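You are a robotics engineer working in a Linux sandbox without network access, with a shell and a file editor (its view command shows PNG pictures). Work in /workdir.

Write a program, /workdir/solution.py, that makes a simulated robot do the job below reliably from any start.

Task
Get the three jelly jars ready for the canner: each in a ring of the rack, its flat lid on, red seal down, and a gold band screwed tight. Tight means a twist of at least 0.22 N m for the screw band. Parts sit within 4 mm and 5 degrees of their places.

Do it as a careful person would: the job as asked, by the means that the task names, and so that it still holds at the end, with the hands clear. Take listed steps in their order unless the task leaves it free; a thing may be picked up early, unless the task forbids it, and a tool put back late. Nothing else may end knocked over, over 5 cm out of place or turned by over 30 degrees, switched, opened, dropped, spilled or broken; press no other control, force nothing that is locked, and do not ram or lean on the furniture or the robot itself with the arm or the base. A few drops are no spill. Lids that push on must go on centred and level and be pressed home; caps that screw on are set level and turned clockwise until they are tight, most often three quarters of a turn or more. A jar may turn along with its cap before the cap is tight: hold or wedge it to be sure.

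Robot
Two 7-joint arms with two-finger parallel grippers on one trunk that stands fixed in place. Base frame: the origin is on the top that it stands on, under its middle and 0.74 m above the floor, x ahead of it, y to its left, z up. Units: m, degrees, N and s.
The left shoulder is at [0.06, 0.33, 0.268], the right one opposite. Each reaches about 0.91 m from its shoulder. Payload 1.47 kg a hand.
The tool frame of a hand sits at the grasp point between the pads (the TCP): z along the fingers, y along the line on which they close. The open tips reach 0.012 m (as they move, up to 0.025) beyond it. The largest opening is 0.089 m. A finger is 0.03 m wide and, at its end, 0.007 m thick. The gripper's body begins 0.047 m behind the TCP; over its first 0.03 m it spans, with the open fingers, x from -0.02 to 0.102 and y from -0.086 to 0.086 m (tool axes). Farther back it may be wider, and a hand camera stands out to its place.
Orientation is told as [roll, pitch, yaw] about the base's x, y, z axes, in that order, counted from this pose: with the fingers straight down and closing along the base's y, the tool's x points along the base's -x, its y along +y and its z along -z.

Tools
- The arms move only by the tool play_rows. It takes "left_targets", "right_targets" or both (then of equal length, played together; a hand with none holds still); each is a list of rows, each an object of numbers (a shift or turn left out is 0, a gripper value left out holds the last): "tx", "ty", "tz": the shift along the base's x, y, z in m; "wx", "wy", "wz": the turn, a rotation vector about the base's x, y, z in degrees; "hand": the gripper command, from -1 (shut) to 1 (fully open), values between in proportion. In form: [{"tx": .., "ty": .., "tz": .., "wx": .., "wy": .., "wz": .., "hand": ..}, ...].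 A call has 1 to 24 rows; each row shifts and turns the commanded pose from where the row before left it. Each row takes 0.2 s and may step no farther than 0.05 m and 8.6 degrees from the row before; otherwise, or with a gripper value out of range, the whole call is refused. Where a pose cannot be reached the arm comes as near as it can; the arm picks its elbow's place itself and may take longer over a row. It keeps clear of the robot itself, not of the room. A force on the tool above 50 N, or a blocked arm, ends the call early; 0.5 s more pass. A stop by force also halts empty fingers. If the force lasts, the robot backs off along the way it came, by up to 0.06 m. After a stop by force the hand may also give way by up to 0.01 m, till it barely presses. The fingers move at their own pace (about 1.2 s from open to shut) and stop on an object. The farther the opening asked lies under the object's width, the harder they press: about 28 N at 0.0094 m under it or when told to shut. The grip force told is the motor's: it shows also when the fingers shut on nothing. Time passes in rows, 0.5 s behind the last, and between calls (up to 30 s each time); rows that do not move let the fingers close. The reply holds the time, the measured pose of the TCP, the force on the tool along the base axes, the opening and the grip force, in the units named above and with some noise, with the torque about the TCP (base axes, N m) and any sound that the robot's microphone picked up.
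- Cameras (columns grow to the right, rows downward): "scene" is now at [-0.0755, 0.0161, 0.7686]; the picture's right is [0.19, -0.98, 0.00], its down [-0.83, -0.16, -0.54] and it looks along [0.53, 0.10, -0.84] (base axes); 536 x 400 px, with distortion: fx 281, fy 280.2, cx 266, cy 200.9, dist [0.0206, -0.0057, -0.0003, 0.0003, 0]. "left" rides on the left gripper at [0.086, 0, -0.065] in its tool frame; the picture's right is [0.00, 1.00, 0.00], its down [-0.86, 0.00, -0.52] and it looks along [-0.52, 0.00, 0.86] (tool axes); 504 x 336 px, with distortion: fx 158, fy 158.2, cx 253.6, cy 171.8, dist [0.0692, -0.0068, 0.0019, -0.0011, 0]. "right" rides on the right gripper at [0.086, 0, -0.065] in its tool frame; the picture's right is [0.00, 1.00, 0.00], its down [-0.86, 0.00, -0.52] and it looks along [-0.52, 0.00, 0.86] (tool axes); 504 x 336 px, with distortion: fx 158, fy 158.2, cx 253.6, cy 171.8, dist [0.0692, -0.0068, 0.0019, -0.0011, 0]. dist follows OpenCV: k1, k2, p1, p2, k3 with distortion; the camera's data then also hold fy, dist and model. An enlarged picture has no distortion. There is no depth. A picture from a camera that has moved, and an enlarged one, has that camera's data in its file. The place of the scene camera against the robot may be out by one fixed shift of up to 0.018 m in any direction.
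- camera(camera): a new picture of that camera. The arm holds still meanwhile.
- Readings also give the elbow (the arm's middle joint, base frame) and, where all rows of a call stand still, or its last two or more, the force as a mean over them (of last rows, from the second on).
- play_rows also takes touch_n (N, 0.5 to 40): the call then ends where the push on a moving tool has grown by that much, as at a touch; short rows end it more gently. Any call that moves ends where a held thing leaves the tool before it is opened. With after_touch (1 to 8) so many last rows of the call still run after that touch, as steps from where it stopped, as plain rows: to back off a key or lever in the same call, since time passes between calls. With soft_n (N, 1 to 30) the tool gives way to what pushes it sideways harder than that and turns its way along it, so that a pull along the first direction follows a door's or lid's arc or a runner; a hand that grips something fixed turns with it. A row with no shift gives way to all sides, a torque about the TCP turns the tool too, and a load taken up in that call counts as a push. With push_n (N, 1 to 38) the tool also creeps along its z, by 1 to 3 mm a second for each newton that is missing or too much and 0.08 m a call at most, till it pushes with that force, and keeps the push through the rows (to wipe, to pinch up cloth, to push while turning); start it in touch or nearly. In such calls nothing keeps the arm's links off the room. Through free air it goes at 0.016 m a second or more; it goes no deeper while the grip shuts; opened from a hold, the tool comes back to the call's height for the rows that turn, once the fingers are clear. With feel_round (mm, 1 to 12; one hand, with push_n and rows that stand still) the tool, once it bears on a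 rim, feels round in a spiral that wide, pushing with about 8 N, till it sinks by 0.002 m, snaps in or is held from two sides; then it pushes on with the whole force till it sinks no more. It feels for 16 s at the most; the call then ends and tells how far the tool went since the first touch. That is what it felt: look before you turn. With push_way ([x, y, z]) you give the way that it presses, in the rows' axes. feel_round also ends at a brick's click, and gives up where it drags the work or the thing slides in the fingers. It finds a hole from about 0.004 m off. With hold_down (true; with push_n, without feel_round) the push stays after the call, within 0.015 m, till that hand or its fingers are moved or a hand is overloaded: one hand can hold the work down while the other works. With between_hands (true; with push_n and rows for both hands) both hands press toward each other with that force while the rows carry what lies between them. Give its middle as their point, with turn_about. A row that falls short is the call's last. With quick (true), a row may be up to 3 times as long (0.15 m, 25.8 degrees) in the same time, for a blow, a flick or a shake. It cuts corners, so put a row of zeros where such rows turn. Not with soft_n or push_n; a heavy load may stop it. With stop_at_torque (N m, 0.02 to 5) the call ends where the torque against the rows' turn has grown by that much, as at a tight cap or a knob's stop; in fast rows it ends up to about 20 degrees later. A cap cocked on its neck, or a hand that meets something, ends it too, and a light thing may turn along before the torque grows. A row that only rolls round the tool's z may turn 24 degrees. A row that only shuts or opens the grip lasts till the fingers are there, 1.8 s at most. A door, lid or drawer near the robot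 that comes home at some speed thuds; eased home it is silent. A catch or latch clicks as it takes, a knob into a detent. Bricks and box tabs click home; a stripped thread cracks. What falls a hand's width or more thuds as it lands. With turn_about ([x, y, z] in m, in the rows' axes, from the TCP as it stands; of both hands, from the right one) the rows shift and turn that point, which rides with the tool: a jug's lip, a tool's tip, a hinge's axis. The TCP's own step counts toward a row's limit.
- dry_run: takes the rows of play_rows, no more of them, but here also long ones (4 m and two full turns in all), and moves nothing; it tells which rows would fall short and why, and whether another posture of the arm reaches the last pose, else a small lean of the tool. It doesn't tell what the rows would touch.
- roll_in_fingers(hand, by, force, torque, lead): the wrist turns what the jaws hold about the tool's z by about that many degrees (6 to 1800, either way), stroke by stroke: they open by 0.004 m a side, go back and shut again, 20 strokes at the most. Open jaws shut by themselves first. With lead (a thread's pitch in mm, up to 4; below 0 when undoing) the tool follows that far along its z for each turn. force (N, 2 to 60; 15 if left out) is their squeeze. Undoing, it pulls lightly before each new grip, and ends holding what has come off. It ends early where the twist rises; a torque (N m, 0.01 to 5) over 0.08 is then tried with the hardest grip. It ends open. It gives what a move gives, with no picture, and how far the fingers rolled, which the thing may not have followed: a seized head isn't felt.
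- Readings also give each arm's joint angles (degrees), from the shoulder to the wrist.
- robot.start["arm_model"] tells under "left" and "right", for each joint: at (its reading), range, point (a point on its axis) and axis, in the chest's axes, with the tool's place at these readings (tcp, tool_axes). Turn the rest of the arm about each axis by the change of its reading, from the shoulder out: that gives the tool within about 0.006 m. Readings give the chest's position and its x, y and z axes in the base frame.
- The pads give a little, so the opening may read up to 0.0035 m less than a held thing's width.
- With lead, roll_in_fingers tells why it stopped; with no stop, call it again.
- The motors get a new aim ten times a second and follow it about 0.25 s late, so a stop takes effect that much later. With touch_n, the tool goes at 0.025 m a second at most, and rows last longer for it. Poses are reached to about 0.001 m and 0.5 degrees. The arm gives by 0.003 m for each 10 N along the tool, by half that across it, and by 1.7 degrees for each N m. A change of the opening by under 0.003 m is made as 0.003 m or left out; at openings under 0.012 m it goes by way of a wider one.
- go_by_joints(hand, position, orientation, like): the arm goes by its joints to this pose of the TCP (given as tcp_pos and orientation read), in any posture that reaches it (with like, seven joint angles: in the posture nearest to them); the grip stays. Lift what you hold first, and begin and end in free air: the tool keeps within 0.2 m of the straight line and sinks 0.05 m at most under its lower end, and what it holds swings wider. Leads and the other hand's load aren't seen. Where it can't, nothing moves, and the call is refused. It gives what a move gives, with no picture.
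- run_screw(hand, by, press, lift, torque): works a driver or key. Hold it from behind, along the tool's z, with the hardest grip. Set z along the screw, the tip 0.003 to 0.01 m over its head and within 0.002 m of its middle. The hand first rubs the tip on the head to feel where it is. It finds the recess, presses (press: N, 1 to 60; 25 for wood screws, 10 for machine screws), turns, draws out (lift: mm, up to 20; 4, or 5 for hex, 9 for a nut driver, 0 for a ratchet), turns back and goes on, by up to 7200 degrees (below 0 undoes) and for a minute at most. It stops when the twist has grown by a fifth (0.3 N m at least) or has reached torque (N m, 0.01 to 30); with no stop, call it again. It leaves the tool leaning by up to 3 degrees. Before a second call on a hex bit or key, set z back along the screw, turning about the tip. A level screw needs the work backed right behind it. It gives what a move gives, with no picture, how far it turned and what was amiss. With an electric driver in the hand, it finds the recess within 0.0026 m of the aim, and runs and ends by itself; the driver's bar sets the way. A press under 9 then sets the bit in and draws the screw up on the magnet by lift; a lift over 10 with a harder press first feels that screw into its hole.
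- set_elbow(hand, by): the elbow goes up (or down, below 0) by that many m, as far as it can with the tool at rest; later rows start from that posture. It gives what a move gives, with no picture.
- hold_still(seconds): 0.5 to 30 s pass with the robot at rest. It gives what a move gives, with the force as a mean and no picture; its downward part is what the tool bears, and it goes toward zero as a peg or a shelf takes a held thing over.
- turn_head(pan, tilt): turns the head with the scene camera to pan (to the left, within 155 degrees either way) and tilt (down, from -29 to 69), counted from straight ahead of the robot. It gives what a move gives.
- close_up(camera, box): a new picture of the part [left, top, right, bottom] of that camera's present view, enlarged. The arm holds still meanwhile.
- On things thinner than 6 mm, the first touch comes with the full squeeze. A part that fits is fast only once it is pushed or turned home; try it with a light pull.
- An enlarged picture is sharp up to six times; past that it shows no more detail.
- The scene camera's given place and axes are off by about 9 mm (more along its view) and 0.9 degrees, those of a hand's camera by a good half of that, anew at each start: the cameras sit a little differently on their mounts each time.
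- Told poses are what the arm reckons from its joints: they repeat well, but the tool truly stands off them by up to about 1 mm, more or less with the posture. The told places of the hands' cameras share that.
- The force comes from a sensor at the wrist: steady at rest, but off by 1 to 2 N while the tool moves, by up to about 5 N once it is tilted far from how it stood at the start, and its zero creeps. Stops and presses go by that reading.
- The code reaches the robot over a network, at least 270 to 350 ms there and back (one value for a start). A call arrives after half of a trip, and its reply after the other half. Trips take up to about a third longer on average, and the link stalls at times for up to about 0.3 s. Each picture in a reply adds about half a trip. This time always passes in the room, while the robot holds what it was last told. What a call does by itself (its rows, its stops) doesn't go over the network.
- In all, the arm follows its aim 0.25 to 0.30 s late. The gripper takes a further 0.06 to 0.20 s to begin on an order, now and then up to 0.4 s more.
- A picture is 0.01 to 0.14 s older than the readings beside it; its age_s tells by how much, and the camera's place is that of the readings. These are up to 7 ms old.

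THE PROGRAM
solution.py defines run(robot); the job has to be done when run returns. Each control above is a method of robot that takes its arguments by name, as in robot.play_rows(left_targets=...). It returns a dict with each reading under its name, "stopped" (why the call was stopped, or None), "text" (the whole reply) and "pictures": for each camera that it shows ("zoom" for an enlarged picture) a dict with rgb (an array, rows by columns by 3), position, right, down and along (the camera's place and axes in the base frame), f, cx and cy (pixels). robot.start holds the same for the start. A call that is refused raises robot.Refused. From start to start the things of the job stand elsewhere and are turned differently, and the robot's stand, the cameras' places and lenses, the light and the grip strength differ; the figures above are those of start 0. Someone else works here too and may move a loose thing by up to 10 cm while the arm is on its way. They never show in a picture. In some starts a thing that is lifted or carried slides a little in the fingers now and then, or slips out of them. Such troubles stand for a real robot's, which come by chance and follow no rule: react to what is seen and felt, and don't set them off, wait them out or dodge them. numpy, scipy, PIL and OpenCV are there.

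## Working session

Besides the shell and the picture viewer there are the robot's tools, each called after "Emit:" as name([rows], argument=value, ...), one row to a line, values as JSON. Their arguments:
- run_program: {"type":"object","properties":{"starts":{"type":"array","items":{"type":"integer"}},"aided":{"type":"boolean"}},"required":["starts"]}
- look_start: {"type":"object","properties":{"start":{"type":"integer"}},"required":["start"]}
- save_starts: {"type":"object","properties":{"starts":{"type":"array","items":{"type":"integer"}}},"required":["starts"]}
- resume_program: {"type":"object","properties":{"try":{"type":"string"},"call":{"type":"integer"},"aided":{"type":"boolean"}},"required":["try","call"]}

Start 0 reads:
clock: 0.0
left_tcp_pos: [0.3687, 0.132, 0.3417]
left_orientation: [0.0, 0.0, 0.0]
left_force: [0.0, 0.0, 0.0]
left_wrist_torque: [0.0, 0.0, 0.0]
left_grip_width: 0.0888
left_gripper_force: 0.0
left_joint angles: [41.3, -21.9, -7.0, 119.7, -2.6, 82.0, -144.8]
left_elbow: [0.0192, 0.375, 0.5592]
right_tcp_pos: [0.5496, -0.33, 0.2161]
right_orientation: [0.0, -0.1, 0.0]
right_force: [0.0, 0.0, 0.0]
right_wrist_torque: [0.01, -0.01, 0.0]
right_grip_width: 0.0888
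right_gripper_force: 0.1
right_joint angles: [104.7, -39.0, -88.5, 111.1, -40.7, 74.6, -150.4]
right_elbow: [0.157, -0.4941, 0.497]
chest position: [-0.0001, -0.0001, 0.2679]
chest axes: [[1.0, 0.0, 0.0], [0.0, 1.0, 0.0], [0.0, 0.0, 1.0]]
head pan, tilt: [10.8, 57.5]
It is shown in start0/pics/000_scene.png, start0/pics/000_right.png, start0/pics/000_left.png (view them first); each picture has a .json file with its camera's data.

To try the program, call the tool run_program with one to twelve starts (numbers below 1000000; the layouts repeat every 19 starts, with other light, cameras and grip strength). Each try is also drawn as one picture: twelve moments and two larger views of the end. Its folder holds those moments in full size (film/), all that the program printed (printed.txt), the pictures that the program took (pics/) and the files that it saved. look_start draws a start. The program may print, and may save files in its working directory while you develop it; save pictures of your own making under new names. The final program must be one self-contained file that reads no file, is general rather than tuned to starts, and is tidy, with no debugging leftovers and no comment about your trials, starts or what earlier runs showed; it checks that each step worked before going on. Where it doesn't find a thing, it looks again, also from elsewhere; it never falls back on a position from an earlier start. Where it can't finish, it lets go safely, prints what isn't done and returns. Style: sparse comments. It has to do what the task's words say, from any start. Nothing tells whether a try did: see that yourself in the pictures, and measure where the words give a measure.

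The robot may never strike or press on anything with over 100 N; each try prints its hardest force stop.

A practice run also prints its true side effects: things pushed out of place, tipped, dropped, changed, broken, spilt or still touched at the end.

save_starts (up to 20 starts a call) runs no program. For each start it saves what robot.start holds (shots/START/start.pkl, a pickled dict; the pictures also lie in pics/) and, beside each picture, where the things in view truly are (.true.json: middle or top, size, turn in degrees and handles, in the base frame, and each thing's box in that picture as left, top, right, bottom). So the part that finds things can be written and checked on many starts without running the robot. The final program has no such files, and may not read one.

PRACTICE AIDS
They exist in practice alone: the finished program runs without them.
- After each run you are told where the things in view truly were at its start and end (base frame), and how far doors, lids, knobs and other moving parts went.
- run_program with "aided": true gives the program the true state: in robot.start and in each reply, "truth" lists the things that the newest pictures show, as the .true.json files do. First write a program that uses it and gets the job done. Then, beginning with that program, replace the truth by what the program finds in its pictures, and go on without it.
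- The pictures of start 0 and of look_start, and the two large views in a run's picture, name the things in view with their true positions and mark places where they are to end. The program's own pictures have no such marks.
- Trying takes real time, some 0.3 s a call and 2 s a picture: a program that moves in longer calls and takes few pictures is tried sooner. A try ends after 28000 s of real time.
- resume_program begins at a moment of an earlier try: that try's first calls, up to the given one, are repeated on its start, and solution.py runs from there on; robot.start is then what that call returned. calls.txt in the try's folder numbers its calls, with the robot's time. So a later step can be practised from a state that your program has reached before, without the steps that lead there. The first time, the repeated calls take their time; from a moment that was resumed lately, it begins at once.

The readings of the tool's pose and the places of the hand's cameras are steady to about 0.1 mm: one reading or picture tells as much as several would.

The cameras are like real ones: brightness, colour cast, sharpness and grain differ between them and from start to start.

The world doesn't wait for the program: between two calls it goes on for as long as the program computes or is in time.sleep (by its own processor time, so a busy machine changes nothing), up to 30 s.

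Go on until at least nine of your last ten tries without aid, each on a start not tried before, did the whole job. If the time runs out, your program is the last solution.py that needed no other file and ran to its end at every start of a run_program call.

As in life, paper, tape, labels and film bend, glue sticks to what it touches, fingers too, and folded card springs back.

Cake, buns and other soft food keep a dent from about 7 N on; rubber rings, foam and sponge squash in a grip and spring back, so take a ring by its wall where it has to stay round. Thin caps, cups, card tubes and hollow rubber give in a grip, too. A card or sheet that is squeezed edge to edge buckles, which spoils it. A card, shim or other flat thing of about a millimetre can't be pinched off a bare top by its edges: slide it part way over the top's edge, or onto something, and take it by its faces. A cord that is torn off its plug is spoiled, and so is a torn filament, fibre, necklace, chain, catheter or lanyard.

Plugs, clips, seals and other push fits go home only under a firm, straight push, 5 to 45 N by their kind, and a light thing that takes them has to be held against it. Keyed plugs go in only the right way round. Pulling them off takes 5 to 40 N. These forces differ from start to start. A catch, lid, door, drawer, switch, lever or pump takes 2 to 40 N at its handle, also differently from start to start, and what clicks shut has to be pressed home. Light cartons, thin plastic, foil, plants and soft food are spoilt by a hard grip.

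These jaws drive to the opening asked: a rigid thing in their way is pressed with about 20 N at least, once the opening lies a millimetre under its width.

```bash
cd /workdir && ls -laR . | head -50 && cat start0/pics/*.json; nproc; free -g; python3 -c "import cv2, numpy, scipy; print(cv2.__version__, numpy.__version__, scipy.__version__)"; python3 --version
```

```text
.:
total 16
drwxr-xr-x  4 agent agent 4096 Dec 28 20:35 .
drwxr-xr-x 22 root  root  4096 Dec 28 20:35 ..
drwxr-xr-x  2 agent agent 4096 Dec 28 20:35 pics
drwxr-xr-x  3 agent agent 4096 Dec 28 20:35 start0

./pics:
total 8
drwxr-xr-x 2 agent agent 4096 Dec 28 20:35 .
drwxr-xr-x 4 agent agent 4096 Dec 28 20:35 ..

./start0:
total 12
drwxr-xr-x 3 agent agent 4096 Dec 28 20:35 .
drwxr-xr-x 4 agent agent 4096 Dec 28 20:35 ..
drwxr-xr-x 2 agent agent 4096 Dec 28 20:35 pics

./start0/pics:
total 816
drwxr-xr-x 2 agent agent   4096 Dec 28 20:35 .
drwxr-xr-x 3 agent agent   4096 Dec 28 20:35 ..
-rw-r--r-- 1 agent agent    275 Jan  1  1970 000_left.json
-rw-r--r-- 1 agent agent 242101 Jan  1  1970 000_left.png
-rw-r--r-- 1 agent agent    274 Jan  1  1970 000_right.json
-rw-r--r-- 1 agent agent 234717 Jan  1  1970 000_right.png
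-rw-r--r-- 1 agent agent    277 Jan  1  1970 000_scene.json
-rw-r--r-- 1 agent agent 329574 Jan  1  1970 000_scene.png
{"position": [0.2829, 0.1322, 0.4072], "right": [0.0005, 1.0, -0.0011], "down": [0.8554, 0.0002, 0.5178], "along": [0.5178, -0.0012, -0.8554], "f": 158.0, "cx": 253.6, "cy": 171.8, "fy": 158.2, "dist": [0.0692, -0.0068, 0.0019, -0.0011, 0], "model": "radial", "age_s": 0.027}{"position": [0.4639, -0.33, 0.2795], "right": [0.0007, 1.0, 0.0002], "down": [0.8551, -0.0007, 0.5185], "along": [0.5185, -0.0002, -0.8551], "f": 158.0, "cx": 253.6, "cy": 171.8, "fy": 158.2, "dist": [0.0692, -0.0068, 0.0019, -0.0011, 0], "model": "radial", "age_s": 0.022}{"position": [-0.0755, 0.0161, 0.7686], "right": [0.1876, -0.9823, 0.0], "down": [-0.8283, -0.1582, -0.5374], "along": [0.5279, 0.1008, -0.8433], "f": 281.0, "cx": 266.0, "cy": 200.9, "fy": 280.2, "dist": [0.0206, -0.0057, -0.0003, 0.0003, 0], "model": "radial", "age_s": 0.05}2
               total        used        free      shared  buff/cache   available
Mem:               3           0           3           0           0           3
Swap:              0           0           0
4.12.0 2.3.5 1.16.1
Python 3.13.15
```

View /workdir/start0/pics/000_scene.png

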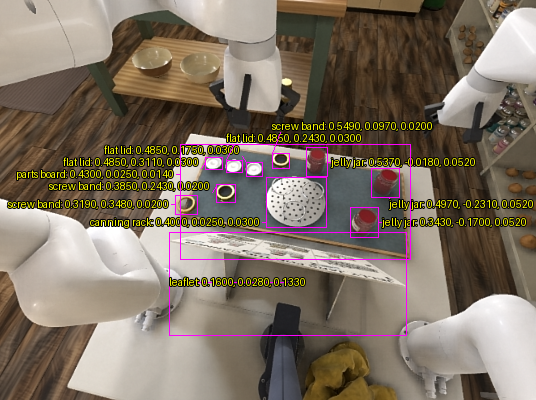

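View /workdir/start0/pics/000_right.png

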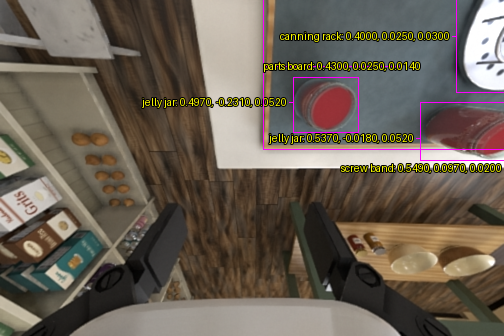

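View /workdir/start0/pics/000_left.png

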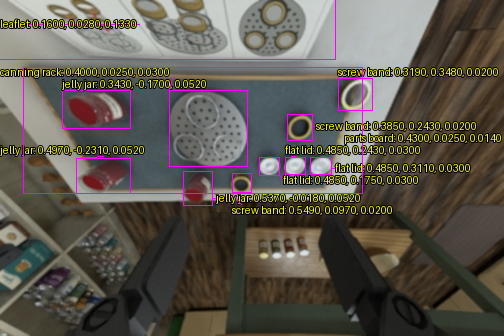

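Emit:
save_starts(starts=[0,1,2,3,4,5,6,7,8,9,10,11,12,13,14,15,16,17,18])

```text
shots/0: start.pkl, pics/000_scene.true.json, pics/000_right.true.json, pics/000_left.true.json
shots/1: start.pkl, pics/000_scene.true.json, pics/000_right.true.json, pics/000_left.true.json
shots/2: start.pkl, pics/000_scene.true.json, pics/000_right.true.json, pics/000_left.true.json
shots/3: start.pkl, pics/000_scene.true.json, pics/000_right.true.json, pics/000_left.true.json
shots/4: start.pkl, pics/000_scene.true.json, pics/000_right.true.json, pics/000_left.true.json
shots/5: start.pkl, pics/000_scene.true.json, pics/000_right.true.json, pics/000_left.true.json
shots/6: start.pkl, pics/000_scene.true.json, pics/000_right.true.json, pics/000_left.true.json
shots/7: start.pkl, pics/000_scene.true.json, pics/000_right.true.json, pics/000_left.true.json
shots/8: start.pkl, pics/000_scene.true.json, pics/000_right.true.json, pics/000_left.true.json
shots/9: start.pkl, pics/000_scene.true.json, pics/000_right.true.json, pics/000_left.true.json
shots/10: start.pkl, pics/000_scene.true.json, pics/000_right.true.json, pics/000_left.true.json
shots/11: start.pkl, pics/000_scene.true.json, pics/000_right.true.json, pics/000_left.true.json
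shots/12: start.pkl, pics/000_scene.true.json, pics/000_right.true.json, pics/000_left.true.json
shots/13: start.pkl, pics/000_scene.true.json, pics/000_right.true.json, pics/000_left.true.json
shots/14: start.pkl, pics/000_scene.true.json, pics/000_right.true.json, pics/000_left.true.json
shots/15: start.pkl, pics/000_scene.true.json, pics/000_right.true.json, pics/000_left.true.json
shots/16: start.pkl, pics/000_scene.true.json, pics/000_right.true.json, pics/000_left.true.json
shots/17: start.pkl, pics/000_scene.true.json, pics/000_right.true.json, pics/000_left.true.json
shots/18: start.pkl, pics/000_scene.true.json, pics/000_right.true.json, pics/000_left.true.json
```

```bash
cd /workdir && ls -R shots/0; cat shots/0/pics/000_scene.true.json; echo; python3 -c "
import pickle
d=pickle.load(open('shots/0/start.pkl','rb'))
for k,v in d.items():
    if k=='pictures':
        for c,p in v.items():
            print(c,{a:(b.shape if a=='rgb' else b) for a,b in p.items()})
    else: print(k,':',v)
"
```

```text
shots/0:
pics
start.pkl

shots/0/pics:
000_left.json
000_left.png
000_left.true.json
000_right.json
000_right.png
000_right.true.json
000_scene.json
000_scene.png
000_scene.true.json
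{"time_s": 0.0, "things": [{"name": "jelly jar", "centre": [0.537, -0.018, 0.052], "size": [0.058, 0.058, 0.08], "yaw": -171.0, "tilt": 0, "foot_top_z": [0.012, 0.092], "box": [306, 147, 327, 176]}, {"name": "flat lid", "centre": [0.485, 0.175, 0.03], "size": [0.053, 0.053, 0.004], "yaw": 90.0, "tilt": 0, "foot_top_z": [0.028, 0.032], "box": [246, 162, 262, 176]}, {"name": "jelly jar", "centre": [0.343, -0.17, 0.052], "size": [0.058, 0.058, 0.08], "yaw": -164.0, "tilt": 0, "foot_top_z": [0.012, 0.092], "box": [350, 207, 378, 237]}, {"name": "flat lid", "centre": [0.485, 0.243, 0.03], "size": [0.053, 0.053, 0.004], "yaw": 90.0, "tilt": 0, "foot_top_z": [0.028, 0.032], "box": [226, 160, 242, 172]}, {"name": "jelly jar", "centre": [0.497, -0.231, 0.052], "size": [0.058, 0.058, 0.08], "yaw": 101.0, "tilt": 0, "foot_top_z": [0.012, 0.092], "box": [371, 168, 399, 197]}, {"name": "flat lid", "centre": [0.485, 0.311, 0.03], "size": [0.053, 0.053, 0.004], "yaw": 90.0, "tilt": 0, "foot_top_z": [0.028, 0.032], "box": [205, 157, 222, 169]}, {"name": "screw band", "centre": [0.549, 0.097, 0.02], "size": [0.059, 0.059, 0.015], "yaw": -7.0, "tilt": 0, "foot_top_z": [0.012, 0.027], "box": [272, 153, 289, 168]}, {"name": "screw band", "centre": [0.385, 0.243, 0.02], "size": [0.059, 0.059, 0.015], "yaw": 90.0, "tilt": 0, "foot_top_z": [0.012, 0.027], "box": [216, 184, 235, 202]}, {"name": "screw band", "centre": [0.319, 0.348, 0.02], "size": [0.059, 0.059, 0.015], "yaw": -133.0, "tilt": 0, "foot_top_z": [0.012, 0.027], "box": [175, 195, 197, 214]}, {"name": "canning rack", "centre": [0.4, 0.025, 0.03], "size": [0.182, 0.182, 0.036], "yaw": 90.0, "tilt": 0, "foot_top_z": [0.012, 0.048], "box": [266, 177, 326, 227]}, {"name": "leaflet", "centre": [0.16, 0.028, 0.133], "size": [0.42, 0.193,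 0.265], "yaw": 90.0, "tilt": 0, "foot_top_z": [0.0, 0.265], "box": [169, 232, 406, 335]}, {"name": "parts board", "centre": [0.43, 0.025, 0.014], "size": [0.66, 0.3, 0.028], "yaw": 90.0, "tilt": 0, "foot_top_z": [0.0, 0.028], "box": [180, 144, 410, 259]}]}
stopped : None
text : clock: 0.0
left_tcp_pos: [0.3687, 0.132, 0.3417]
left_orientation: [0.0, 0.0, 0.0]
left_force: [0.0, 0.0, 0.0]
left_wrist_torque: [0.0, 0.0, 0.0]
left_grip_width: 0.0888
left_gripper_force: 0.0
left_joint angles: [41.3, -21.9, -7.0, 119.7, -2.6, 82.0, -144.8]
left_elbow: [0.0192, 0.375, 0.5592]
right_tcp_pos: [0.5496, -0.33, 0.2161]
right_orientation: [0.0, -0.1, 0.0]
right_force: [0.0, 0.0, 0.0]
right_wrist_torque: [0.01, -0.01, 0.0]
right_grip_width: 0.0888
right_gripper_force: 0.1
right_joint angles: [104.7, -39.0, -88.5, 111.1, -40.7, 74.6, -150.4]
right_elbow: [0.157, -0.4941, 0.497]
chest position: [-0.0001, -0.0001, 0.2679]
chest axes: [[1.0, 0.0, 0.0], [0.0, 1.0, 0.0], [0.0, 0.0, 1.0]]
head pan, tilt: [10.8, 57.5]
clock : 0.0
left_tcp_pos : [0.3687, 0.132, 0.3417]
left_orientation : [0.0, 0.0, 0.0]
left_force : [0.0, 0.0, 0.0]
left_wrist_torque : [0.0, 0.0, 0.0]
left_grip_width : 0.0888
left_gripper_force : 0.0
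left_joint angles : [41.3, -21.9, -7.0, 119.7, -2.6, 82.0, -144.8]
left_elbow : [0.0192, 0.375, 0.5592]
right_tcp_pos : [0.5496, -0.33, 0.2161]
right_orientation : [0.0, -0.1, 0.0]
right_force : [0.0, 0.0, 0.0]
right_wrist_torque : [0.01, -0.01, 0.0]
right_grip_width : 0.0888
right_gripper_force : 0.1
right_joint angles : [104.7, -39.0, -88.5, 111.1, -40.7, 74.6, -150.4]
right_elbow : [0.157, -0.4941, 0.497]
chest position : [-0.0001, -0.0001, 0.2679]
chest axes : [[1.0, 0.0, 0.0], [0.0, 1.0, 0.0], [0.0, 0.0, 1.0]]
head pan, tilt : [10.8, 57.5]
scene {'position': array([-0.0755,  0.0161,  0.7686]), 'right': array([ 0.1876, -0.9823,  0.    ]), 'down': array([-0.8283, -0.1582, -0.5374]), 'along': array([ 0.5279,  0.1008, -0.8433]), 'f': 281.0, 'cx': 266.0, 'cy': 200.9, 'fy': 280.2, 'dist': array([ 0.0206, -0.0057, -0.0003,  0.0003,  0.    ]), 'model': 'radial', 'age_s': 0.05, 'rgb': (400, 536, 3)}
right {'position': array([ 0.4639, -0.33  ,  0.2795]), 'right': array([7.e-04, 1.e+00, 2.e-04]), 'down': array([ 8.551e-01, -7.000e-04,  5.185e-01]), 'along': array([ 5.185e-01, -2.000e-04, -8.551e-01]), 'f': 158.0, 'cx': 253.6, 'cy': 171.8, 'fy': 158.2, 'dist': array([ 0.0692, -0.0068,  0.0019, -0.0011,  0.    ]), 'model': 'radial', 'age_s': 0.022, 'rgb': (336, 504, 3)}
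left {'position': array([0.2829, 0.1322, 0.4072]), 'right': array([ 5.0e-04,  1.0e+00, -1.1e-03]), 'down': array([8.554e-01, 2.000e-04, 5.178e-01]), 'along': array([ 0.5178, -0.0012, -0.8554]), 'f': 158.0, 'cx': 253.6, 'cy': 171.8, 'fy': 158.2, 'dist': array([ 0.0692, -0.0068,  0.0019, -0.0011,  0.    ]), 'model': 'radial', 'age_s': 0.027, 'rgb': (336, 504, 3)}
arm_model : {'left': {'at': [41.34, -21.87, -6.97, 119.72, -2.59, 81.99, -144.78], 'range': [[-175.0, 175.0], [-116.0, 118.0], [-175.0, 175.0], [-3.0, 181.0], [-175.0, 175.0], [-95.0, 178.0], [-175.0, 175.0]], 'point': [[0.06, 0.33, 0.0], [0.06, 0.33, 0.0], [-0.022, 0.4021, 0.2719], [0.0186, 0.3749, 0.2914], [0.3064, 0.176, 0.3205], [0.3064, 0.176, 0.3205], [0.3685, 0.1321, 0.2235]], 'axis': [[0.0, 0.0, -1.0], [0.6605, 0.7508, 0.0], [0.2797, -0.2461, -0.928], [0.5711, 0.8196, -0.0452], [-0.8089, 0.5713, 0.1389], [0.5768, 0.8169, -0.0004], [-0.0001, 0.0006, 1.0]], 'slides': [False, False, False, False, False, False, False], 'tcp': [0.3686, 0.132, 0.0737], 'tool_axes': [[-1.0, 0.0002, -0.0001], [0.0002, 1.0, -0.0006], [0.0001, -0.0006, -1.0]]}, 'right': {'at': [104.74, -39.02, -88.45, 111.1, -40.74, 74.64, -150.44], 'range': [[-175.0, 175.0], [-116.0, 118.0], [-175.0, 175.0], [-3.0, 181.0], [-175.0, 175.0], [-95.0, 178.0], [-175.0, 175.0]], 'point': [[0.06, -0.33, 0.0], [0.06, -0.33, 0.0], [0.1069, -0.5084, 0.2277], [0.1574, -0.494, 0.2286], [0.4833, -0.3675, 0.1949], [0.4833, -0.3675, 0.1949], [0.5495, -0.33, 0.0979]], 'axis': [[0.0, 0.0, 1.0], [-0.9671, -0.2544, 0.0], [0.1601, -0.6089, 0.7769], [-0.2237, 0.7442, 0.6294], [0.8393, 0.4754, -0.2638], [-0.4929, 0.8701, -0.0002], [0.001, 0.0004, -1.0]], 'slides': [False, False, False, False, False, False, False], 'tcp': [0.5496, -0.33, -0.0519], 'tool_axes': [[-1.0, 0.0005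, -0.001], [0.0005, 1.0, 0.0004], [0.001, 0.0004, -1.0]]}}
```

```bash
cd /workdir && python3 -c "
import pickle, json
for s in range(19):
    d=pickle.load(open(f'shots/{s}/start.pkl','rb'))
    print('== start',s, d['left_tcp_pos'], d['left_orientation'], d['right_tcp_pos'], d['right_orientation'], d['head pan, tilt'], d['chest position'], d['pictures']['scene']['position'], d['pictures']['scene']['f'], d['pictures']['left']['f'], d['pictures']['scene']['rgb'].shape, d['pictures']['left']['rgb'].shape)
    th={}
    for c in ['scene','left','right']:
        for t in json.load(open(f'shots/{s}/pics/000_{c}.true.json'))['things']:
            th[(t['name'],tuple(t['centre']))]=t
    for k in sorted(th):
        t=th[k]
        print('   ',t['name'],t['centre'],t['size'],t['yaw'],t['tilt'],t['foot_top_z'], {a:b for a,b in t.items() if a not in ('name','centre','size','yaw','tilt','foot_top_z','box')})
"
```

```text
== start 0 [0.3687, 0.132, 0.3417] [0.0, 0.0, 0.0] [0.5496, -0.33, 0.2161] [0.0, -0.1, 0.0] [10.8, 57.5] [-0.0001, -0.0001, 0.2679] [-0.0755  0.0161  0.7686] 281.0 158.0 (400, 536, 3) (336, 504, 3)
    canning rack [0.4, 0.025, 0.03] [0.182, 0.182, 0.036] 90.0 0 [0.012, 0.048] {}
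    flat lid [0.485, 0.175, 0.03] [0.053, 0.053, 0.004] 90.0 0 [0.028, 0.032] {}
    flat lid [0.485, 0.243, 0.03] [0.053, 0.053, 0.004] 90.0 0 [0.028, 0.032] {}
    flat lid [0.485, 0.311, 0.03] [0.053, 0.053, 0.004] 90.0 0 [0.028, 0.032] {}
    jelly jar [0.343, -0.17, 0.052] [0.058, 0.058, 0.08] -164.0 0 [0.012, 0.092] {}
    jelly jar [0.497, -0.231, 0.052] [0.058, 0.058, 0.08] 101.0 0 [0.012, 0.092] {}
    jelly jar [0.537, -0.018, 0.052] [0.058, 0.058, 0.08] -171.0 0 [0.012, 0.092] {}
    leaflet [0.16, 0.028, 0.133] [0.42, 0.193, 0.265] 90.0 0 [0.0, 0.265] {}
    parts board [0.43, 0.025, 0.014] [0.66, 0.3, 0.028] 90.0 0 [0.0, 0.028] {}
    screw band [0.319, 0.348, 0.02] [0.059, 0.059, 0.015] -133.0 0 [0.012, 0.027] {}
    screw band [0.385, 0.243, 0.02] [0.059, 0.059, 0.015] 90.0 0 [0.012, 0.027] {}
    screw band [0.549, 0.097, 0.02] [0.059, 0.059, 0.015] -7.0 0 [0.012, 0.027] {}
== start 1 [0.4219, 0.1906, 0.2615] [0.0, 0.0, 0.1] [0.4126, -0.2091, 0.3215] [0.0, 0.0, 0.0] [5.0, 56.7] [0.0001, -0.0001, 0.2678] [-0.0732  0.0075  0.7697] 263.0 158.0 (400, 536, 3) (336, 504, 3)
    canning rack [0.4, 0.025, 0.03] [0.182, 0.182, 0.036] 90.0 0 [0.012, 0.048] {}
    flat lid [0.485, 0.175, 0.03] [0.053, 0.053, 0.004] 90.0 0 [0.028, 0.032] {}
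    flat lid [0.485, 0.243, 0.03] [0.053, 0.053, 0.004] 90.0 0 [0.028, 0.032] {}
    flat lid [0.485, 0.311, 0.03] [0.053, 0.053, 0.004] 90.0 0 [0.028, 0.032] {}
    jelly jar [0.318, -0.257, 0.052] [0.058, 0.058, 0.08] 169.0 0 [0.012, 0.092] {}
    jelly jar [0.381, -0.118, 0.052] [0.058, 0.058, 0.08] -10.0 0 [0.012, 0.092] {}
    jelly jar [0.5, -0.2, 0.052] [0.058, 0.058, 0.08] -78.0 0 [0.012, 0.092] {}
    leaflet [0.17, 0.025, 0.133] [0.42, 0.193, 0.265] 90.0 0 [0.0, 0.265] {}
    parts board [0.43, 0.025, 0.014] [0.66, 0.3, 0.028] 90.0 0 [0.0, 0.028] {}
    screw band [0.353, 0.233, 0.02] [0.059, 0.059, 0.015] -73.0 0 [0.012, 0.027] {}
    screw band [0.475, 0.392, 0.008] [0.059, 0.059, 0.015] 106.0 0 [0.0, 0.015] {}
    screw band [0.57, 0.056, 0.02] [0.059, 0.059, 0.015] -176.0 0 [0.012, 0.027] {}
== start 2 [0.4214, 0.1923, 0.2515] [0.0, -0.1, 0.0] [0.5497, -0.3302, 0.2516] [0.0, -0.1, 0.0] [0.2, 54.8] [-0.0001, 0.0001, 0.2679] [-6.990e-02  3.000e-04  7.728e-01] 251.8 158.0 (400, 536, 3) (336, 504, 3)
    canning rack [0.4, 0.025, 0.03] [0.182, 0.182, 0.036] 90.0 0 [0.012, 0.048] {}
    flat lid [0.485, 0.175, 0.03] [0.053, 0.053, 0.004] 90.0 0 [0.028, 0.032] {}
    flat lid [0.485, 0.243, 0.03] [0.053, 0.053, 0.004] 90.0 0 [0.028, 0.032] {}
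    flat lid [0.485, 0.311, 0.03] [0.053, 0.053, 0.004] 90.0 0 [0.028, 0.032] {}
    jelly jar [0.398, -0.183, 0.052] [0.058, 0.058, 0.08] 170.0 0 [0.012, 0.092] {}
    jelly jar [0.453, -0.294, 0.052] [0.058, 0.058, 0.08] -129.0 0 [0.012, 0.092] {}
    jelly jar [0.511, -0.129, 0.052] [0.058, 0.058, 0.08] 91.0 0 [0.012, 0.092] {}
    leaflet [0.163, 0.037, 0.133] [0.42, 0.193, 0.265] 91.0 0 [0.0, 0.265] {}
    parts board [0.43, 0.025, 0.014] [0.66, 0.3, 0.028] 90.0 0 [0.0, 0.028] {}
    screw band [0.405, 0.279, 0.02] [0.059, 0.059, 0.015] -145.0 0 [0.012, 0.027] {}
    screw band [0.405, 0.377, 0.014] [0.059, 0.059, 0.015] 46.0 14 [-0.003, 0.032] {}
    screw band [0.542, 0.025, 0.02] [0.059, 0.059, 0.015] 166.0 0 [0.012, 0.027] {}
== start 3 [0.3786, 0.1002, 0.32] [0.0, 0.0, 0.0] [0.6649, -0.3301, 0.2158] [-0.1, 0.0, 0.0] [10.2, 59.0] [-0.0001, 0.0, 0.2679] [-0.0776  0.0148  0.7664] 234.5 158.0 (400, 536, 3) (336, 504, 3)
    canning rack [0.4, 0.025, 0.03] [0.182, 0.182, 0.036] 90.0 0 [0.012, 0.048] {}
    flat lid [0.485, 0.175, 0.03] [0.053, 0.053, 0.004] 90.0 0 [0.028, 0.032] {}
    flat lid [0.485, 0.243, 0.03] [0.053, 0.053, 0.004] 90.0 0 [0.028, 0.032] {}
    flat lid [0.485, 0.311, 0.03] [0.053, 0.053, 0.004] 90.0 0 [0.028, 0.032] {}
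    jelly jar [0.291, -0.252, 0.052] [0.058, 0.058, 0.08] 115.0 0 [0.012, 0.092] {}
    jelly jar [0.36, -0.135, 0.052] [0.058, 0.058, 0.08] 78.0 0 [0.012, 0.092] {}
    jelly jar [0.455, -0.231, 0.052] [0.058, 0.058, 0.08] -51.0 0 [0.012, 0.092] {}
    leaflet [0.159, 0.039, 0.133] [0.42, 0.193, 0.265] 89.0 0 [0.0, 0.265] {}
    parts board [0.43, 0.025, 0.014] [0.66, 0.3, 0.028] 90.0 0 [0.0, 0.028] {}
    screw band [0.385, 0.243, 0.02] [0.059, 0.059, 0.015] 90.0 0 [0.012, 0.027] {}
    screw band [0.396, 0.373, 0.015] [0.059, 0.059, 0.015] 27.0 15 [-0.003, 0.033] {}
    screw band [0.585, 0.038, 0.018] [0.059, 0.059, 0.015] 111.0 23 [-0.003, 0.04] {}
== start 4 [0.3691, 0.1306, 0.3476] [0.0, 0.1, 0.0] [0.5497, -0.3304, 0.2161] [0.0, -0.1, 0.0] [6.0, 55.4] [-0.0001, 0.0, 0.2681] [-0.0713  0.0094  0.7718] 261.1 158.0 (400, 536, 3) (336, 504, 3)
    canning rack [0.4, 0.025, 0.03] [0.182, 0.182, 0.036] 90.0 0 [0.012, 0.048] {}
    flat lid [0.485, 0.175, 0.03] [0.053, 0.053, 0.004] 90.0 0 [0.028, 0.032] {}
    flat lid [0.485, 0.243, 0.03] [0.053, 0.053, 0.004] 90.0 0 [0.028, 0.032] {}
    flat lid [0.485, 0.311, 0.03] [0.053, 0.053, 0.004] 90.0 0 [0.028, 0.032] {}
    jelly jar [0.38, -0.111, 0.052] [0.058, 0.058, 0.08] -5.0 0 [0.012, 0.092] {}
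    jelly jar [0.47, -0.255, 0.052] [0.058, 0.058, 0.08] 9.0 0 [0.012, 0.092] {}
    jelly jar [0.532, -0.121, 0.052] [0.058, 0.058, 0.08] -108.0 0 [0.012, 0.092] {}
    leaflet [0.162, 0.034, 0.133] [0.42, 0.193, 0.265] 90.0 0 [0.0, 0.265] {}
    parts board [0.43, 0.025, 0.014] [0.66, 0.3, 0.028] 90.0 0 [0.0, 0.028] {}
    screw band [0.341, 0.267, 0.02] [0.059, 0.059, 0.015] 46.0 0 [0.012, 0.027] {}
    screw band [0.342, 0.383, 0.014] [0.059, 0.059, 0.015] 35.0 12 [-0.003, 0.03] {}
    screw band [0.569, 0.039, 0.02] [0.059, 0.059, 0.015] -77.0 0 [0.012, 0.027] {}
== start 5 [0.4392, 0.1471, 0.2872] [0.0, -0.1, 0.0] [0.5497, -0.3296, 0.2869] [0.0, 0.0, 0.0] [-4.3, 55.3] [0.0001, 0.0, 0.2682] [-0.0709 -0.0067  0.772 ] 259.8 158.0 (400, 536, 3) (336, 504, 3)
    canning rack [0.4, 0.025, 0.03] [0.182, 0.182, 0.036] 90.0 0 [0.012, 0.048] {}
    flat lid [0.485, 0.175, 0.03] [0.053, 0.053, 0.004] 90.0 0 [0.028, 0.032] {}
    flat lid [0.485, 0.243, 0.03] [0.053, 0.053, 0.004] 90.0 0 [0.028, 0.032] {}
    flat lid [0.485, 0.311, 0.03] [0.053, 0.053, 0.004] 90.0 0 [0.028, 0.032] {}
    jelly jar [0.312, -0.262, 0.052] [0.058, 0.058, 0.08] 141.0 0 [0.012, 0.092] {}
    jelly jar [0.353, -0.124, 0.052] [0.058, 0.058, 0.08] -65.0 0 [0.012, 0.092] {}
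    jelly jar [0.45, -0.218, 0.052] [0.058, 0.058, 0.08] -169.0 0 [0.012, 0.092] {}
    leaflet [0.167, 0.019, 0.133] [0.42, 0.193, 0.265] 91.0 0 [0.0, 0.265] {}
    parts board [0.43, 0.025, 0.014] [0.66, 0.3, 0.028] 90.0 0 [0.0, 0.028] {}
    screw band [0.296, 0.296, 0.02] [0.059, 0.059, 0.015] -75.0 0 [0.012, 0.027] {}
    screw band [0.396, 0.349, 0.02] [0.059, 0.059, 0.015] -129.0 0 [0.012, 0.027] {}
    screw band [0.585, 0.115, 0.018] [0.059, 0.059, 0.015] 45.0 22 [-0.005, 0.041] {}
== start 6 [0.3495, 0.1766, 0.3533] [0.0, 0.0, 0.0] [0.5495, -0.3298, 0.2162] [0.0, -0.1, 0.0] [0.2, 54.9] [0.0, -0.0002, 0.2679] [-7.010e-02  3.000e-04  7.726e-01] 269.7 158.0 (400, 536, 3) (336, 504, 3)
    canning rack [0.4, 0.025, 0.03] [0.182, 0.182, 0.036] 90.0 0 [0.012, 0.048] {}
    flat lid [0.485, 0.175, 0.03] [0.053, 0.053, 0.004] 90.0 0 [0.028, 0.032] {}
    flat lid [0.485, 0.243, 0.03] [0.053, 0.053, 0.004] 90.0 0 [0.028, 0.032] {}
    flat lid [0.485, 0.311, 0.03] [0.053, 0.053, 0.004] 90.0 0 [0.028, 0.032] {}
    jelly jar [0.36, -0.135, 0.052] [0.058, 0.058, 0.08] 78.0 0 [0.012, 0.092] {}
    jelly jar [0.368, -0.259, 0.052] [0.058, 0.058, 0.08] 130.0 0 [0.012, 0.092] {}
    jelly jar [0.485, -0.167, 0.052] [0.058, 0.058, 0.08] -136.0 0 [0.012, 0.092] {}
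    leaflet [0.158, 0.006, 0.133] [0.42, 0.193, 0.265] 91.0 0 [0.0, 0.265] {}
    parts board [0.43, 0.025, 0.014] [0.66, 0.3, 0.028] 90.0 0 [0.0, 0.028] {}
    screw band [0.385, 0.175, 0.02] [0.059, 0.059, 0.015] 90.0 0 [0.012, 0.027] {}
    screw band [0.385, 0.243, 0.02] [0.059, 0.059, 0.015] 90.0 0 [0.012, 0.027] {}
    screw band [0.526, 0.4, 0.008] [0.059, 0.059, 0.015] -47.0 0 [0.0, 0.015] {}
== start 7 [0.4234, 0.1869, 0.31] [0.1, 0.1, 0.0] [0.4422, -0.1364, 0.2561] [0.1, 0.0, 0.0] [18.3, 49.0] [0.0001, -0.0, 0.268] [-0.0669  0.0309  0.7822] 242.9 158.0 (400, 536, 3) (336, 504, 3)
    canning rack [0.4, 0.025, 0.03] [0.182, 0.182, 0.036] 90.0 0 [0.012, 0.048] {}
    flat lid [0.485, 0.175, 0.03] [0.053, 0.053, 0.004] 90.0 0 [0.028, 0.032] {}
    flat lid [0.485, 0.243, 0.03] [0.053, 0.053, 0.004] 90.0 0 [0.028, 0.032] {}
    flat lid [0.485, 0.311, 0.03] [0.053, 0.053, 0.004] 90.0 0 [0.028, 0.032] {}
    jelly jar [0.335, -0.133, 0.052] [0.058, 0.058, 0.08] 151.0 0 [0.012, 0.092] {}
    jelly jar [0.393, -0.228, 0.052] [0.058, 0.058, 0.08] -178.0 0 [0.012, 0.092] {}
    jelly jar [0.491, -0.155, 0.052] [0.058, 0.058, 0.08] -108.0 0 [0.012, 0.092] {}
    leaflet [0.17, 0.025, 0.133] [0.42, 0.193, 0.265] 90.0 0 [0.0, 0.265] {}
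    parts board [0.43, 0.025, 0.014] [0.66, 0.3, 0.028] 90.0 0 [0.0, 0.028] {}
    screw band [0.306, 0.302, 0.02] [0.059, 0.059, 0.015] -158.0 0 [0.012, 0.027] {}
    screw band [0.486, 0.409, 0.008] [0.059, 0.059, 0.015] -18.0 0 [0.0, 0.015] {}
    screw band [0.577, 0.096, 0.02] [0.059, 0.059, 0.015] -21.0 0 [0.012, 0.027] {}
== start 8 [0.4267, 0.1797, 0.3003] [0.0, 0.1, 0.0] [0.5495, -0.3303, 0.3004] [-0.1, -0.1, 0.0] [18.6, 52.3] [-0.0001, -0.0001, 0.268] [-0.0712  0.0298  0.7768] 215.7 158.0 (400, 536, 3) (336, 504, 3)
    canning rack [0.4, 0.025, 0.03] [0.182, 0.182, 0.036] 90.0 0 [0.012, 0.048] {}
    flat lid [0.485, 0.175, 0.03] [0.053, 0.053, 0.004] 90.0 0 [0.028, 0.032] {}
    flat lid [0.485, 0.243, 0.03] [0.053, 0.053, 0.004] 90.0 0 [0.028, 0.032] {}
    flat lid [0.485, 0.311, 0.03] [0.053, 0.053, 0.004] 90.0 0 [0.028, 0.032] {}
    jelly jar [0.392, -0.274, 0.052] [0.058, 0.058, 0.08] 145.0 0 [0.012, 0.092] {}
    jelly jar [0.432, -0.118, 0.052] [0.058, 0.058, 0.08] -5.0 0 [0.012, 0.092] {}
    jelly jar [0.533, -0.08, 0.052] [0.058, 0.058, 0.08] 92.0 0 [0.012, 0.092] {}
    leaflet [0.162, 0.028, 0.133] [0.42, 0.193, 0.265] 90.0 0 [0.0, 0.265] {}
    parts board [0.43, 0.025, 0.014] [0.66, 0.3, 0.028] 90.0 0 [0.0, 0.028] {}
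    screw band [0.303, 0.319, 0.02] [0.059, 0.059, 0.015] -3.0 0 [0.012, 0.027] {}
    screw band [0.382, 0.406, 0.008] [0.059, 0.059, 0.015] -137.0 0 [0.0, 0.015] {}
    screw band [0.385, 0.175, 0.02] [0.059, 0.059, 0.015] 90.0 0 [0.012, 0.027] {}
== start 9 [0.5114, 0.098, 0.271] [0.0, 0.1, 0.0] [0.5501, -0.33, 0.2717] [0.0, -0.1, -0.1] [5.0, 57.1] [-0.0, 0.0001, 0.2681] [-0.0738  0.0076  0.7691] 254.2 158.0 (400, 536, 3) (336, 504, 3)
    canning rack [0.4, 0.025, 0.03] [0.182, 0.182, 0.036] 90.0 0 [0.012, 0.048] {}
    flat lid [0.485, 0.175, 0.03] [0.053, 0.053, 0.004] 90.0 0 [0.028, 0.032] {}
    flat lid [0.485, 0.243, 0.03] [0.053, 0.053, 0.004] 90.0 0 [0.028, 0.032] {}
    flat lid [0.485, 0.311, 0.03] [0.053, 0.053, 0.004] 90.0 0 [0.028, 0.032] {}
    jelly jar [0.301, -0.282, 0.052] [0.058, 0.058, 0.08] 166.0 0 [0.012, 0.092] {}
    jelly jar [0.409, -0.284, 0.052] [0.058, 0.058, 0.08] 76.0 0 [0.012, 0.092] {}
    jelly jar [0.514, -0.172, 0.052] [0.058, 0.058, 0.08] -19.0 0 [0.012, 0.092] {}
    leaflet [0.163, 0.007, 0.133] [0.42, 0.193, 0.265] 92.0 0 [0.0, 0.265] {}
    parts board [0.43, 0.025, 0.014] [0.66, 0.3, 0.028] 90.0 0 [0.0, 0.028] {}
    screw band [0.363, 0.216, 0.02] [0.059, 0.059, 0.015] -74.0 0 [0.012, 0.027] {}
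    screw band [0.456, 0.397, 0.008] [0.059, 0.059, 0.015] -90.0 0 [0.0, 0.015] {}
    screw band [0.587, -0.073, 0.018] [0.059, 0.059, 0.015] 109.0 21 [-0.003, 0.038] {}
== start 10 [0.3719, 0.1231, 0.2993] [0.0, 0.0, 0.1] [0.4111, -0.2128, 0.3216] [0.0, -0.1, 0.0] [-0.6, 56.3] [-0.0001, 0.0001, 0.268] [-0.0721 -0.0009  0.7705] 263.4 158.0 (400, 536, 3) (336, 504, 3)
    canning rack [0.4, 0.025, 0.03] [0.182, 0.182, 0.036] 90.0 0 [0.012, 0.048] {}
    flat lid [0.485, 0.175, 0.03] [0.053, 0.053, 0.004] 90.0 0 [0.028, 0.032] {}
    flat lid [0.485, 0.243, 0.03] [0.053, 0.053, 0.004] 90.0 0 [0.028, 0.032] {}
    flat lid [0.485, 0.311, 0.03] [0.053, 0.053, 0.004] 90.0 0 [0.028, 0.032] {}
    jelly jar [0.341, -0.125, 0.052] [0.058, 0.058, 0.08] 142.0 0 [0.012, 0.092] {}
    jelly jar [0.366, -0.271, 0.052] [0.058, 0.058, 0.08] -99.0 0 [0.012, 0.092] {}
    jelly jar [0.51, -0.137, 0.052] [0.058, 0.058, 0.08] -144.0 0 [0.012, 0.092] {}
    leaflet [0.168, 0.013, 0.133] [0.42, 0.193, 0.265] 90.0 0 [0.0, 0.265] {}
    parts board [0.43, 0.025, 0.014] [0.66, 0.3, 0.028] 90.0 0 [0.0, 0.028] {}
    screw band [0.347, 0.176, 0.02] [0.059, 0.059, 0.015] 30.0 0 [0.012, 0.027] {}
    screw band [0.35, 0.323, 0.02] [0.059, 0.059, 0.015] -94.0 0 [0.012, 0.027] {}
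    screw band [0.441, 0.386, 0.008] [0.059, 0.059, 0.015] -86.0 0 [0.0, 0.015] {}
== start 11 [0.3767, 0.1084, 0.3556] [0.0, 0.0, 0.1] [0.551, -0.3138, 0.251] [-0.1, -0.1, 0.0] [-4.4, 58.7] [-0.0001, 0.0001, 0.268] [-0.0762 -0.0065  0.7667] 221.2 158.0 (400, 536, 3) (336, 504, 3)
    canning rack [0.4, 0.025, 0.03] [0.182, 0.182, 0.036] 90.0 0 [0.012, 0.048] {}
    flat lid [0.485, 0.175, 0.03] [0.053, 0.053, 0.004] 90.0 0 [0.028, 0.032] {}
    flat lid [0.485, 0.243, 0.03] [0.053, 0.053, 0.004] 90.0 0 [0.028, 0.032] {}
    flat lid [0.485, 0.311, 0.03] [0.053, 0.053, 0.004] 90.0 0 [0.028, 0.032] {}
    jelly jar [0.293, -0.238, 0.052] [0.058, 0.058, 0.08] 103.0 0 [0.012, 0.092] {}
    jelly jar [0.342, -0.126, 0.052] [0.058, 0.058, 0.08] 101.0 0 [0.012, 0.092] {}
    jelly jar [0.409, -0.27, 0.052] [0.058, 0.058, 0.08] -161.0 0 [0.012, 0.092] {}
    leaflet [0.17, 0.025, 0.133] [0.42, 0.193, 0.265] 90.0 0 [0.0, 0.265] {}
    parts board [0.43, 0.025, 0.014] [0.66, 0.3, 0.028] 90.0 0 [0.0, 0.028] {}
    screw band [0.293, 0.288, 0.02] [0.059, 0.059, 0.015] -68.0 0 [0.012, 0.027] {}
    screw band [0.356, 0.16, 0.02] [0.059, 0.059, 0.015] 88.0 0 [0.012, 0.027] {}
    screw band [0.405, 0.323, 0.02] [0.059, 0.059, 0.015] 144.0 0 [0.012, 0.027] {}
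== start 12 [0.4309, 0.1688, 0.2923] [-0.1, 0.0, 0.0] [0.5504, -0.3302, 0.2928] [0.0, -0.2, 0.0] [3.3, 57.3] [-0.0001, 0.0001, 0.268] [-0.0738  0.005   0.7688] 263.8 158.0 (400, 536, 3) (336, 504, 3)
    canning rack [0.4, 0.025, 0.03] [0.182, 0.182, 0.036] 90.0 0 [0.012, 0.048] {}
    flat lid [0.485, 0.175, 0.03] [0.053, 0.053, 0.004] 90.0 0 [0.028, 0.032] {}
    flat lid [0.485, 0.243, 0.03] [0.053, 0.053, 0.004] 90.0 0 [0.028, 0.032] {}
    flat lid [0.485, 0.311, 0.03] [0.053, 0.053, 0.004] 90.0 0 [0.028, 0.032] {}
    jelly jar [0.294, -0.248, 0.052] [0.058, 0.058, 0.08] 158.0 0 [0.012, 0.092] {}
    jelly jar [0.36, -0.135, 0.052] [0.058, 0.058, 0.08] 78.0 0 [0.012, 0.092] {}
    jelly jar [0.527, -0.248, 0.052] [0.058, 0.058, 0.08] -25.0 0 [0.012, 0.092] {}
    leaflet [0.162, 0.036, 0.133] [0.42, 0.193, 0.265] 90.0 0 [0.0, 0.265] {}
    parts board [0.43, 0.025, 0.014] [0.66, 0.3, 0.028] 90.0 0 [0.0, 0.028] {}
    screw band [0.383, 0.389, 0.008] [0.059, 0.059, 0.015] -83.0 0 [0.0, 0.015] {}
    screw band [0.385, 0.311, 0.02] [0.059, 0.059, 0.015] 90.0 0 [0.012, 0.027] {}
    screw band [0.574, 0.033, 0.02] [0.059, 0.059, 0.015] 119.0 0 [0.012, 0.027] {}
== start 13 [0.4295, 0.1719, 0.2879] [0.0, 0.0, 0.0] [0.3546, -0.1656, 0.3346] [0.0, 0.0, 0.0] [-6.0, 57.1] [0.0001, 0.0, 0.2679] [-0.0739 -0.009   0.7692] 226.7 158.0 (400, 536, 3) (336, 504, 3)
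    canning rack [0.4, 0.025, 0.03] [0.182, 0.182, 0.036] 90.0 0 [0.012, 0.048] {}
    flat lid [0.485, 0.175, 0.03] [0.053, 0.053, 0.004] 90.0 0 [0.028, 0.032] {}
    flat lid [0.485, 0.243, 0.03] [0.053, 0.053, 0.004] 90.0 0 [0.028, 0.032] {}
    flat lid [0.485, 0.311, 0.03] [0.053, 0.053, 0.004] 90.0 0 [0.028, 0.032] {}
    jelly jar [0.348, -0.285, 0.052] [0.058, 0.058, 0.08] -39.0 0 [0.012, 0.092] {}
    jelly jar [0.449, -0.12, 0.052] [0.058, 0.058, 0.08] -144.0 0 [0.012, 0.092] {}
    jelly jar [0.498, -0.23, 0.052] [0.058, 0.058, 0.08] 131.0 0 [0.012, 0.092] {}
    leaflet [0.17, 0.025, 0.133] [0.42, 0.193, 0.265] 90.0 0 [0.0, 0.265] {}
    parts board [0.43, 0.025, 0.014] [0.66, 0.3, 0.028] 90.0 0 [0.0, 0.028] {}
    screw band [0.295, 0.286, 0.02] [0.059, 0.059, 0.015] -108.0 0 [0.012, 0.027] {}
    screw band [0.4, 0.264, 0.02] [0.059, 0.059, 0.015] -45.0 0 [0.012, 0.027] {}
    screw band [0.573, 0.32, 0.02] [0.059, 0.059, 0.015] 164.0 0 [0.012, 0.027] {}
== start 14 [0.3651, 0.1425, 0.3452] [0.0, 0.0, 0.0] [0.4146, -0.2067, 0.3117] [0.0, 0.0, 0.0] [1.8, 56.0] [0.0002, -0.0001, 0.268] [-0.0718  0.0027  0.7708] 205.9 158.0 (400, 536, 3) (336, 504, 3)
    canning rack [0.4, 0.025, 0.03] [0.182, 0.182, 0.036] 90.0 0 [0.012, 0.048] {}
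    flat lid [0.485, 0.175, 0.03] [0.053, 0.053, 0.004] 90.0 0 [0.028, 0.032] {}
    flat lid [0.485, 0.243, 0.03] [0.053, 0.053, 0.004] 90.0 0 [0.028, 0.032] {}
    flat lid [0.485, 0.311, 0.03] [0.053, 0.053, 0.004] 90.0 0 [0.028, 0.032] {}
    jelly jar [0.319, -0.144, 0.052] [0.058, 0.058, 0.08] 95.0 0 [0.012, 0.092] {}
    jelly jar [0.369, -0.283, 0.052] [0.058, 0.058, 0.08] -2.0 0 [0.012, 0.092] {}
    jelly jar [0.533, -0.227, 0.052] [0.058, 0.058, 0.08] -170.0 0 [0.012, 0.092] {}
    leaflet [0.162, -0.02, 0.133] [0.42, 0.193, 0.265] 89.0 0 [0.0, 0.265] {}
    parts board [0.43, 0.025, 0.014] [0.66, 0.3, 0.028] 90.0 0 [0.0, 0.028] {}
    screw band [0.293, 0.304, 0.02] [0.059, 0.059, 0.015] -60.0 0 [0.012, 0.027] {}
    screw band [0.364, 0.401, 0.008] [0.059, 0.059, 0.015] -143.0 0 [0.0, 0.015] {}
    screw band [0.55, 0.058, 0.02] [0.059, 0.059, 0.015] 58.0 0 [0.012, 0.027] {}
== start 15 [0.3764, 0.1094, 0.3361] [0.0, 0.0, 0.0] [0.3468, -0.1812, 0.3554] [0.0, 0.0, 0.1] [4.7, 57.2] [-0.0001, -0.0, 0.268] [-0.0739  0.0072  0.7689] 258.7 158.0 (400, 536, 3) (336, 504, 3)
    canning rack [0.4, 0.025, 0.03] [0.182, 0.182, 0.036] 90.0 0 [0.012, 0.048] {}
    flat lid [0.485, 0.175, 0.03] [0.053, 0.053, 0.004] 90.0 0 [0.028, 0.032] {}
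    flat lid [0.485, 0.243, 0.03] [0.053, 0.053, 0.004] 90.0 0 [0.028, 0.032] {}
    flat lid [0.485, 0.311, 0.03] [0.053, 0.053, 0.004] 90.0 0 [0.028, 0.032] {}
    jelly jar [0.335, -0.265, 0.052] [0.058, 0.058, 0.08] -70.0 0 [0.012, 0.092] {}
    jelly jar [0.384, -0.158, 0.052] [0.058, 0.058, 0.08] -24.0 0 [0.012, 0.092] {}
    jelly jar [0.494, -0.261, 0.052] [0.058, 0.058, 0.08] 153.0 0 [0.012, 0.092] {}
    leaflet [0.17, 0.025, 0.133] [0.42, 0.193, 0.265] 90.0 0 [0.0, 0.265] {}
    parts board [0.43, 0.025, 0.014] [0.66, 0.3, 0.028] 90.0 0 [0.0, 0.028] {}
    screw band [0.296, 0.29, 0.02] [0.059, 0.059, 0.015] 7.0 0 [0.012, 0.027] {}
    screw band [0.378, 0.399, 0.008] [0.059, 0.059, 0.015] -84.0 0 [0.0, 0.015] {}
    screw band [0.411, 0.182, 0.02] [0.059, 0.059, 0.015] 12.0 0 [0.012, 0.027] {}
== start 16 [0.3654, 0.1411, 0.3161] [0.0, 0.0, 0.0] [0.5496, -0.3299, 0.2163] [0.0, -0.1, 0.0] [1.1, 58.1] [0.0, -0.0, 0.268] [-0.0751  0.0017  0.7676] 213.4 158.0 (400, 536, 3) (336, 504, 3)
    canning rack [0.4, 0.025, 0.03] [0.182, 0.182, 0.036] 90.0 0 [0.012, 0.048] {}
    flat lid [0.485, 0.175, 0.03] [0.053, 0.053, 0.004] 90.0 0 [0.028, 0.032] {}
    flat lid [0.485, 0.243, 0.03] [0.053, 0.053, 0.004] 90.0 0 [0.028, 0.032] {}
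    flat lid [0.485, 0.311, 0.03] [0.053, 0.053, 0.004] 90.0 0 [0.028, 0.032] {}
    jelly jar [0.284, -0.267, 0.052] [0.058, 0.058, 0.08] 148.0 0 [0.012, 0.092] {}
    jelly jar [0.432, -0.249, 0.052] [0.058, 0.058, 0.08] -25.0 0 [0.012, 0.092] {}
    jelly jar [0.476, -0.137, 0.052] [0.058, 0.058, 0.08] -157.0 0 [0.012, 0.092] {}
    leaflet [0.165, 0.014, 0.133] [0.42, 0.193, 0.265] 90.0 0 [0.0, 0.265] {}
    parts board [0.43, 0.025, 0.014] [0.66, 0.3, 0.028] 90.0 0 [0.0, 0.028] {}
    screw band [0.342, 0.301, 0.02] [0.059, 0.059, 0.015] 63.0 0 [0.012, 0.027] {}
    screw band [0.451, 0.407, 0.008] [0.059, 0.059, 0.015] -35.0 0 [0.0, 0.015] {}
    screw band [0.579, 0.095, 0.02] [0.059, 0.059, 0.015] -125.0 0 [0.012, 0.027] {}
== start 17 [0.4345, 0.1596, 0.2809] [0.0, 0.0, 0.0] [0.5497, -0.3305, 0.2806] [0.0, 0.0, -0.1] [1.4, 54.9] [0.0001, -0.0001, 0.2681] [-0.0701  0.0021  0.7726] 276.4 158.0 (400, 536, 3) (336, 504, 3)
    canning rack [0.4, 0.025, 0.03] [0.182, 0.182, 0.036] 90.0 0 [0.012, 0.048] {}
    flat lid [0.485, 0.175, 0.03] [0.053, 0.053, 0.004] 90.0 0 [0.028, 0.032] {}
    flat lid [0.485, 0.243, 0.03] [0.053, 0.053, 0.004] 90.0 0 [0.028, 0.032] {}
    flat lid [0.485, 0.311, 0.03] [0.053, 0.053, 0.004] 90.0 0 [0.028, 0.032] {}
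    jelly jar [0.355, -0.261, 0.052] [0.058, 0.058, 0.08] 137.0 0 [0.012, 0.092] {}
    jelly jar [0.402, -0.165, 0.052] [0.058, 0.058, 0.08] 166.0 0 [0.012, 0.092] {}
    jelly jar [0.515, -0.191, 0.052] [0.058, 0.058, 0.08] -62.0 0 [0.012, 0.092] {}
    leaflet [0.164, 0.033, 0.133] [0.42, 0.193, 0.265] 91.0 0 [0.0, 0.265] {}
    parts board [0.43, 0.025, 0.014] [0.66, 0.3, 0.028] 90.0 0 [0.0, 0.028] {}
    screw band [0.386, 0.367, 0.016] [0.059, 0.059, 0.015] -149.0 18 [-0.004, 0.036] {}
    screw band [0.397, 0.271, 0.02] [0.059, 0.059, 0.015] 57.0 0 [0.012, 0.027] {}
    screw band [0.549, 0.064, 0.02] [0.059, 0.059, 0.015] 44.0 0 [0.012, 0.027] {}
== start 18 [0.418, 0.1981, 0.3094] [0.0, -0.1, 0.0] [0.3476, -0.1803, 0.3385] [0.0, 0.0, 0.0] [6.7, 57.0] [-0.0001, -0.0, 0.268] [-0.0739  0.0101  0.7692] 245.1 158.0 (400, 536, 3) (336, 504, 3)
    canning rack [0.4, 0.025, 0.03] [0.182, 0.182, 0.036] 90.0 0 [0.012, 0.048] {}
    flat lid [0.485, 0.175, 0.03] [0.053, 0.053, 0.004] 90.0 0 [0.028, 0.032] {}
    flat lid [0.485, 0.243, 0.03] [0.053, 0.053, 0.004] 90.0 0 [0.028, 0.032] {}
    flat lid [0.485, 0.311, 0.03] [0.053, 0.053, 0.004] 90.0 0 [0.028, 0.032] {}
    jelly jar [0.337, -0.243, 0.052] [0.058, 0.058, 0.08] -60.0 0 [0.012, 0.092] {}
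    jelly jar [0.36, -0.135, 0.052] [0.058, 0.058, 0.08] 78.0 0 [0.012, 0.092] {}
    jelly jar [0.496, -0.232, 0.052] [0.058, 0.058, 0.08] 2.0 0 [0.012, 0.092] {}
    leaflet [0.17, 0.025, 0.133] [0.42, 0.193, 0.265] 90.0 0 [0.0, 0.265] {}
    parts board [0.43, 0.025, 0.014] [0.66, 0.3, 0.028] 90.0 0 [0.0, 0.028] {}
    screw band [0.286, 0.288, 0.02] [0.059, 0.059, 0.015] 87.0 0 [0.012, 0.027] {}
    screw band [0.504, 0.393, 0.008] [0.059, 0.059, 0.015] -59.0 0 [0.0, 0.015] {}
    screw band [0.556, 0.184, 0.02] [0.059, 0.059, 0.015] 5.0 0 [0.012, 0.027] {}
```

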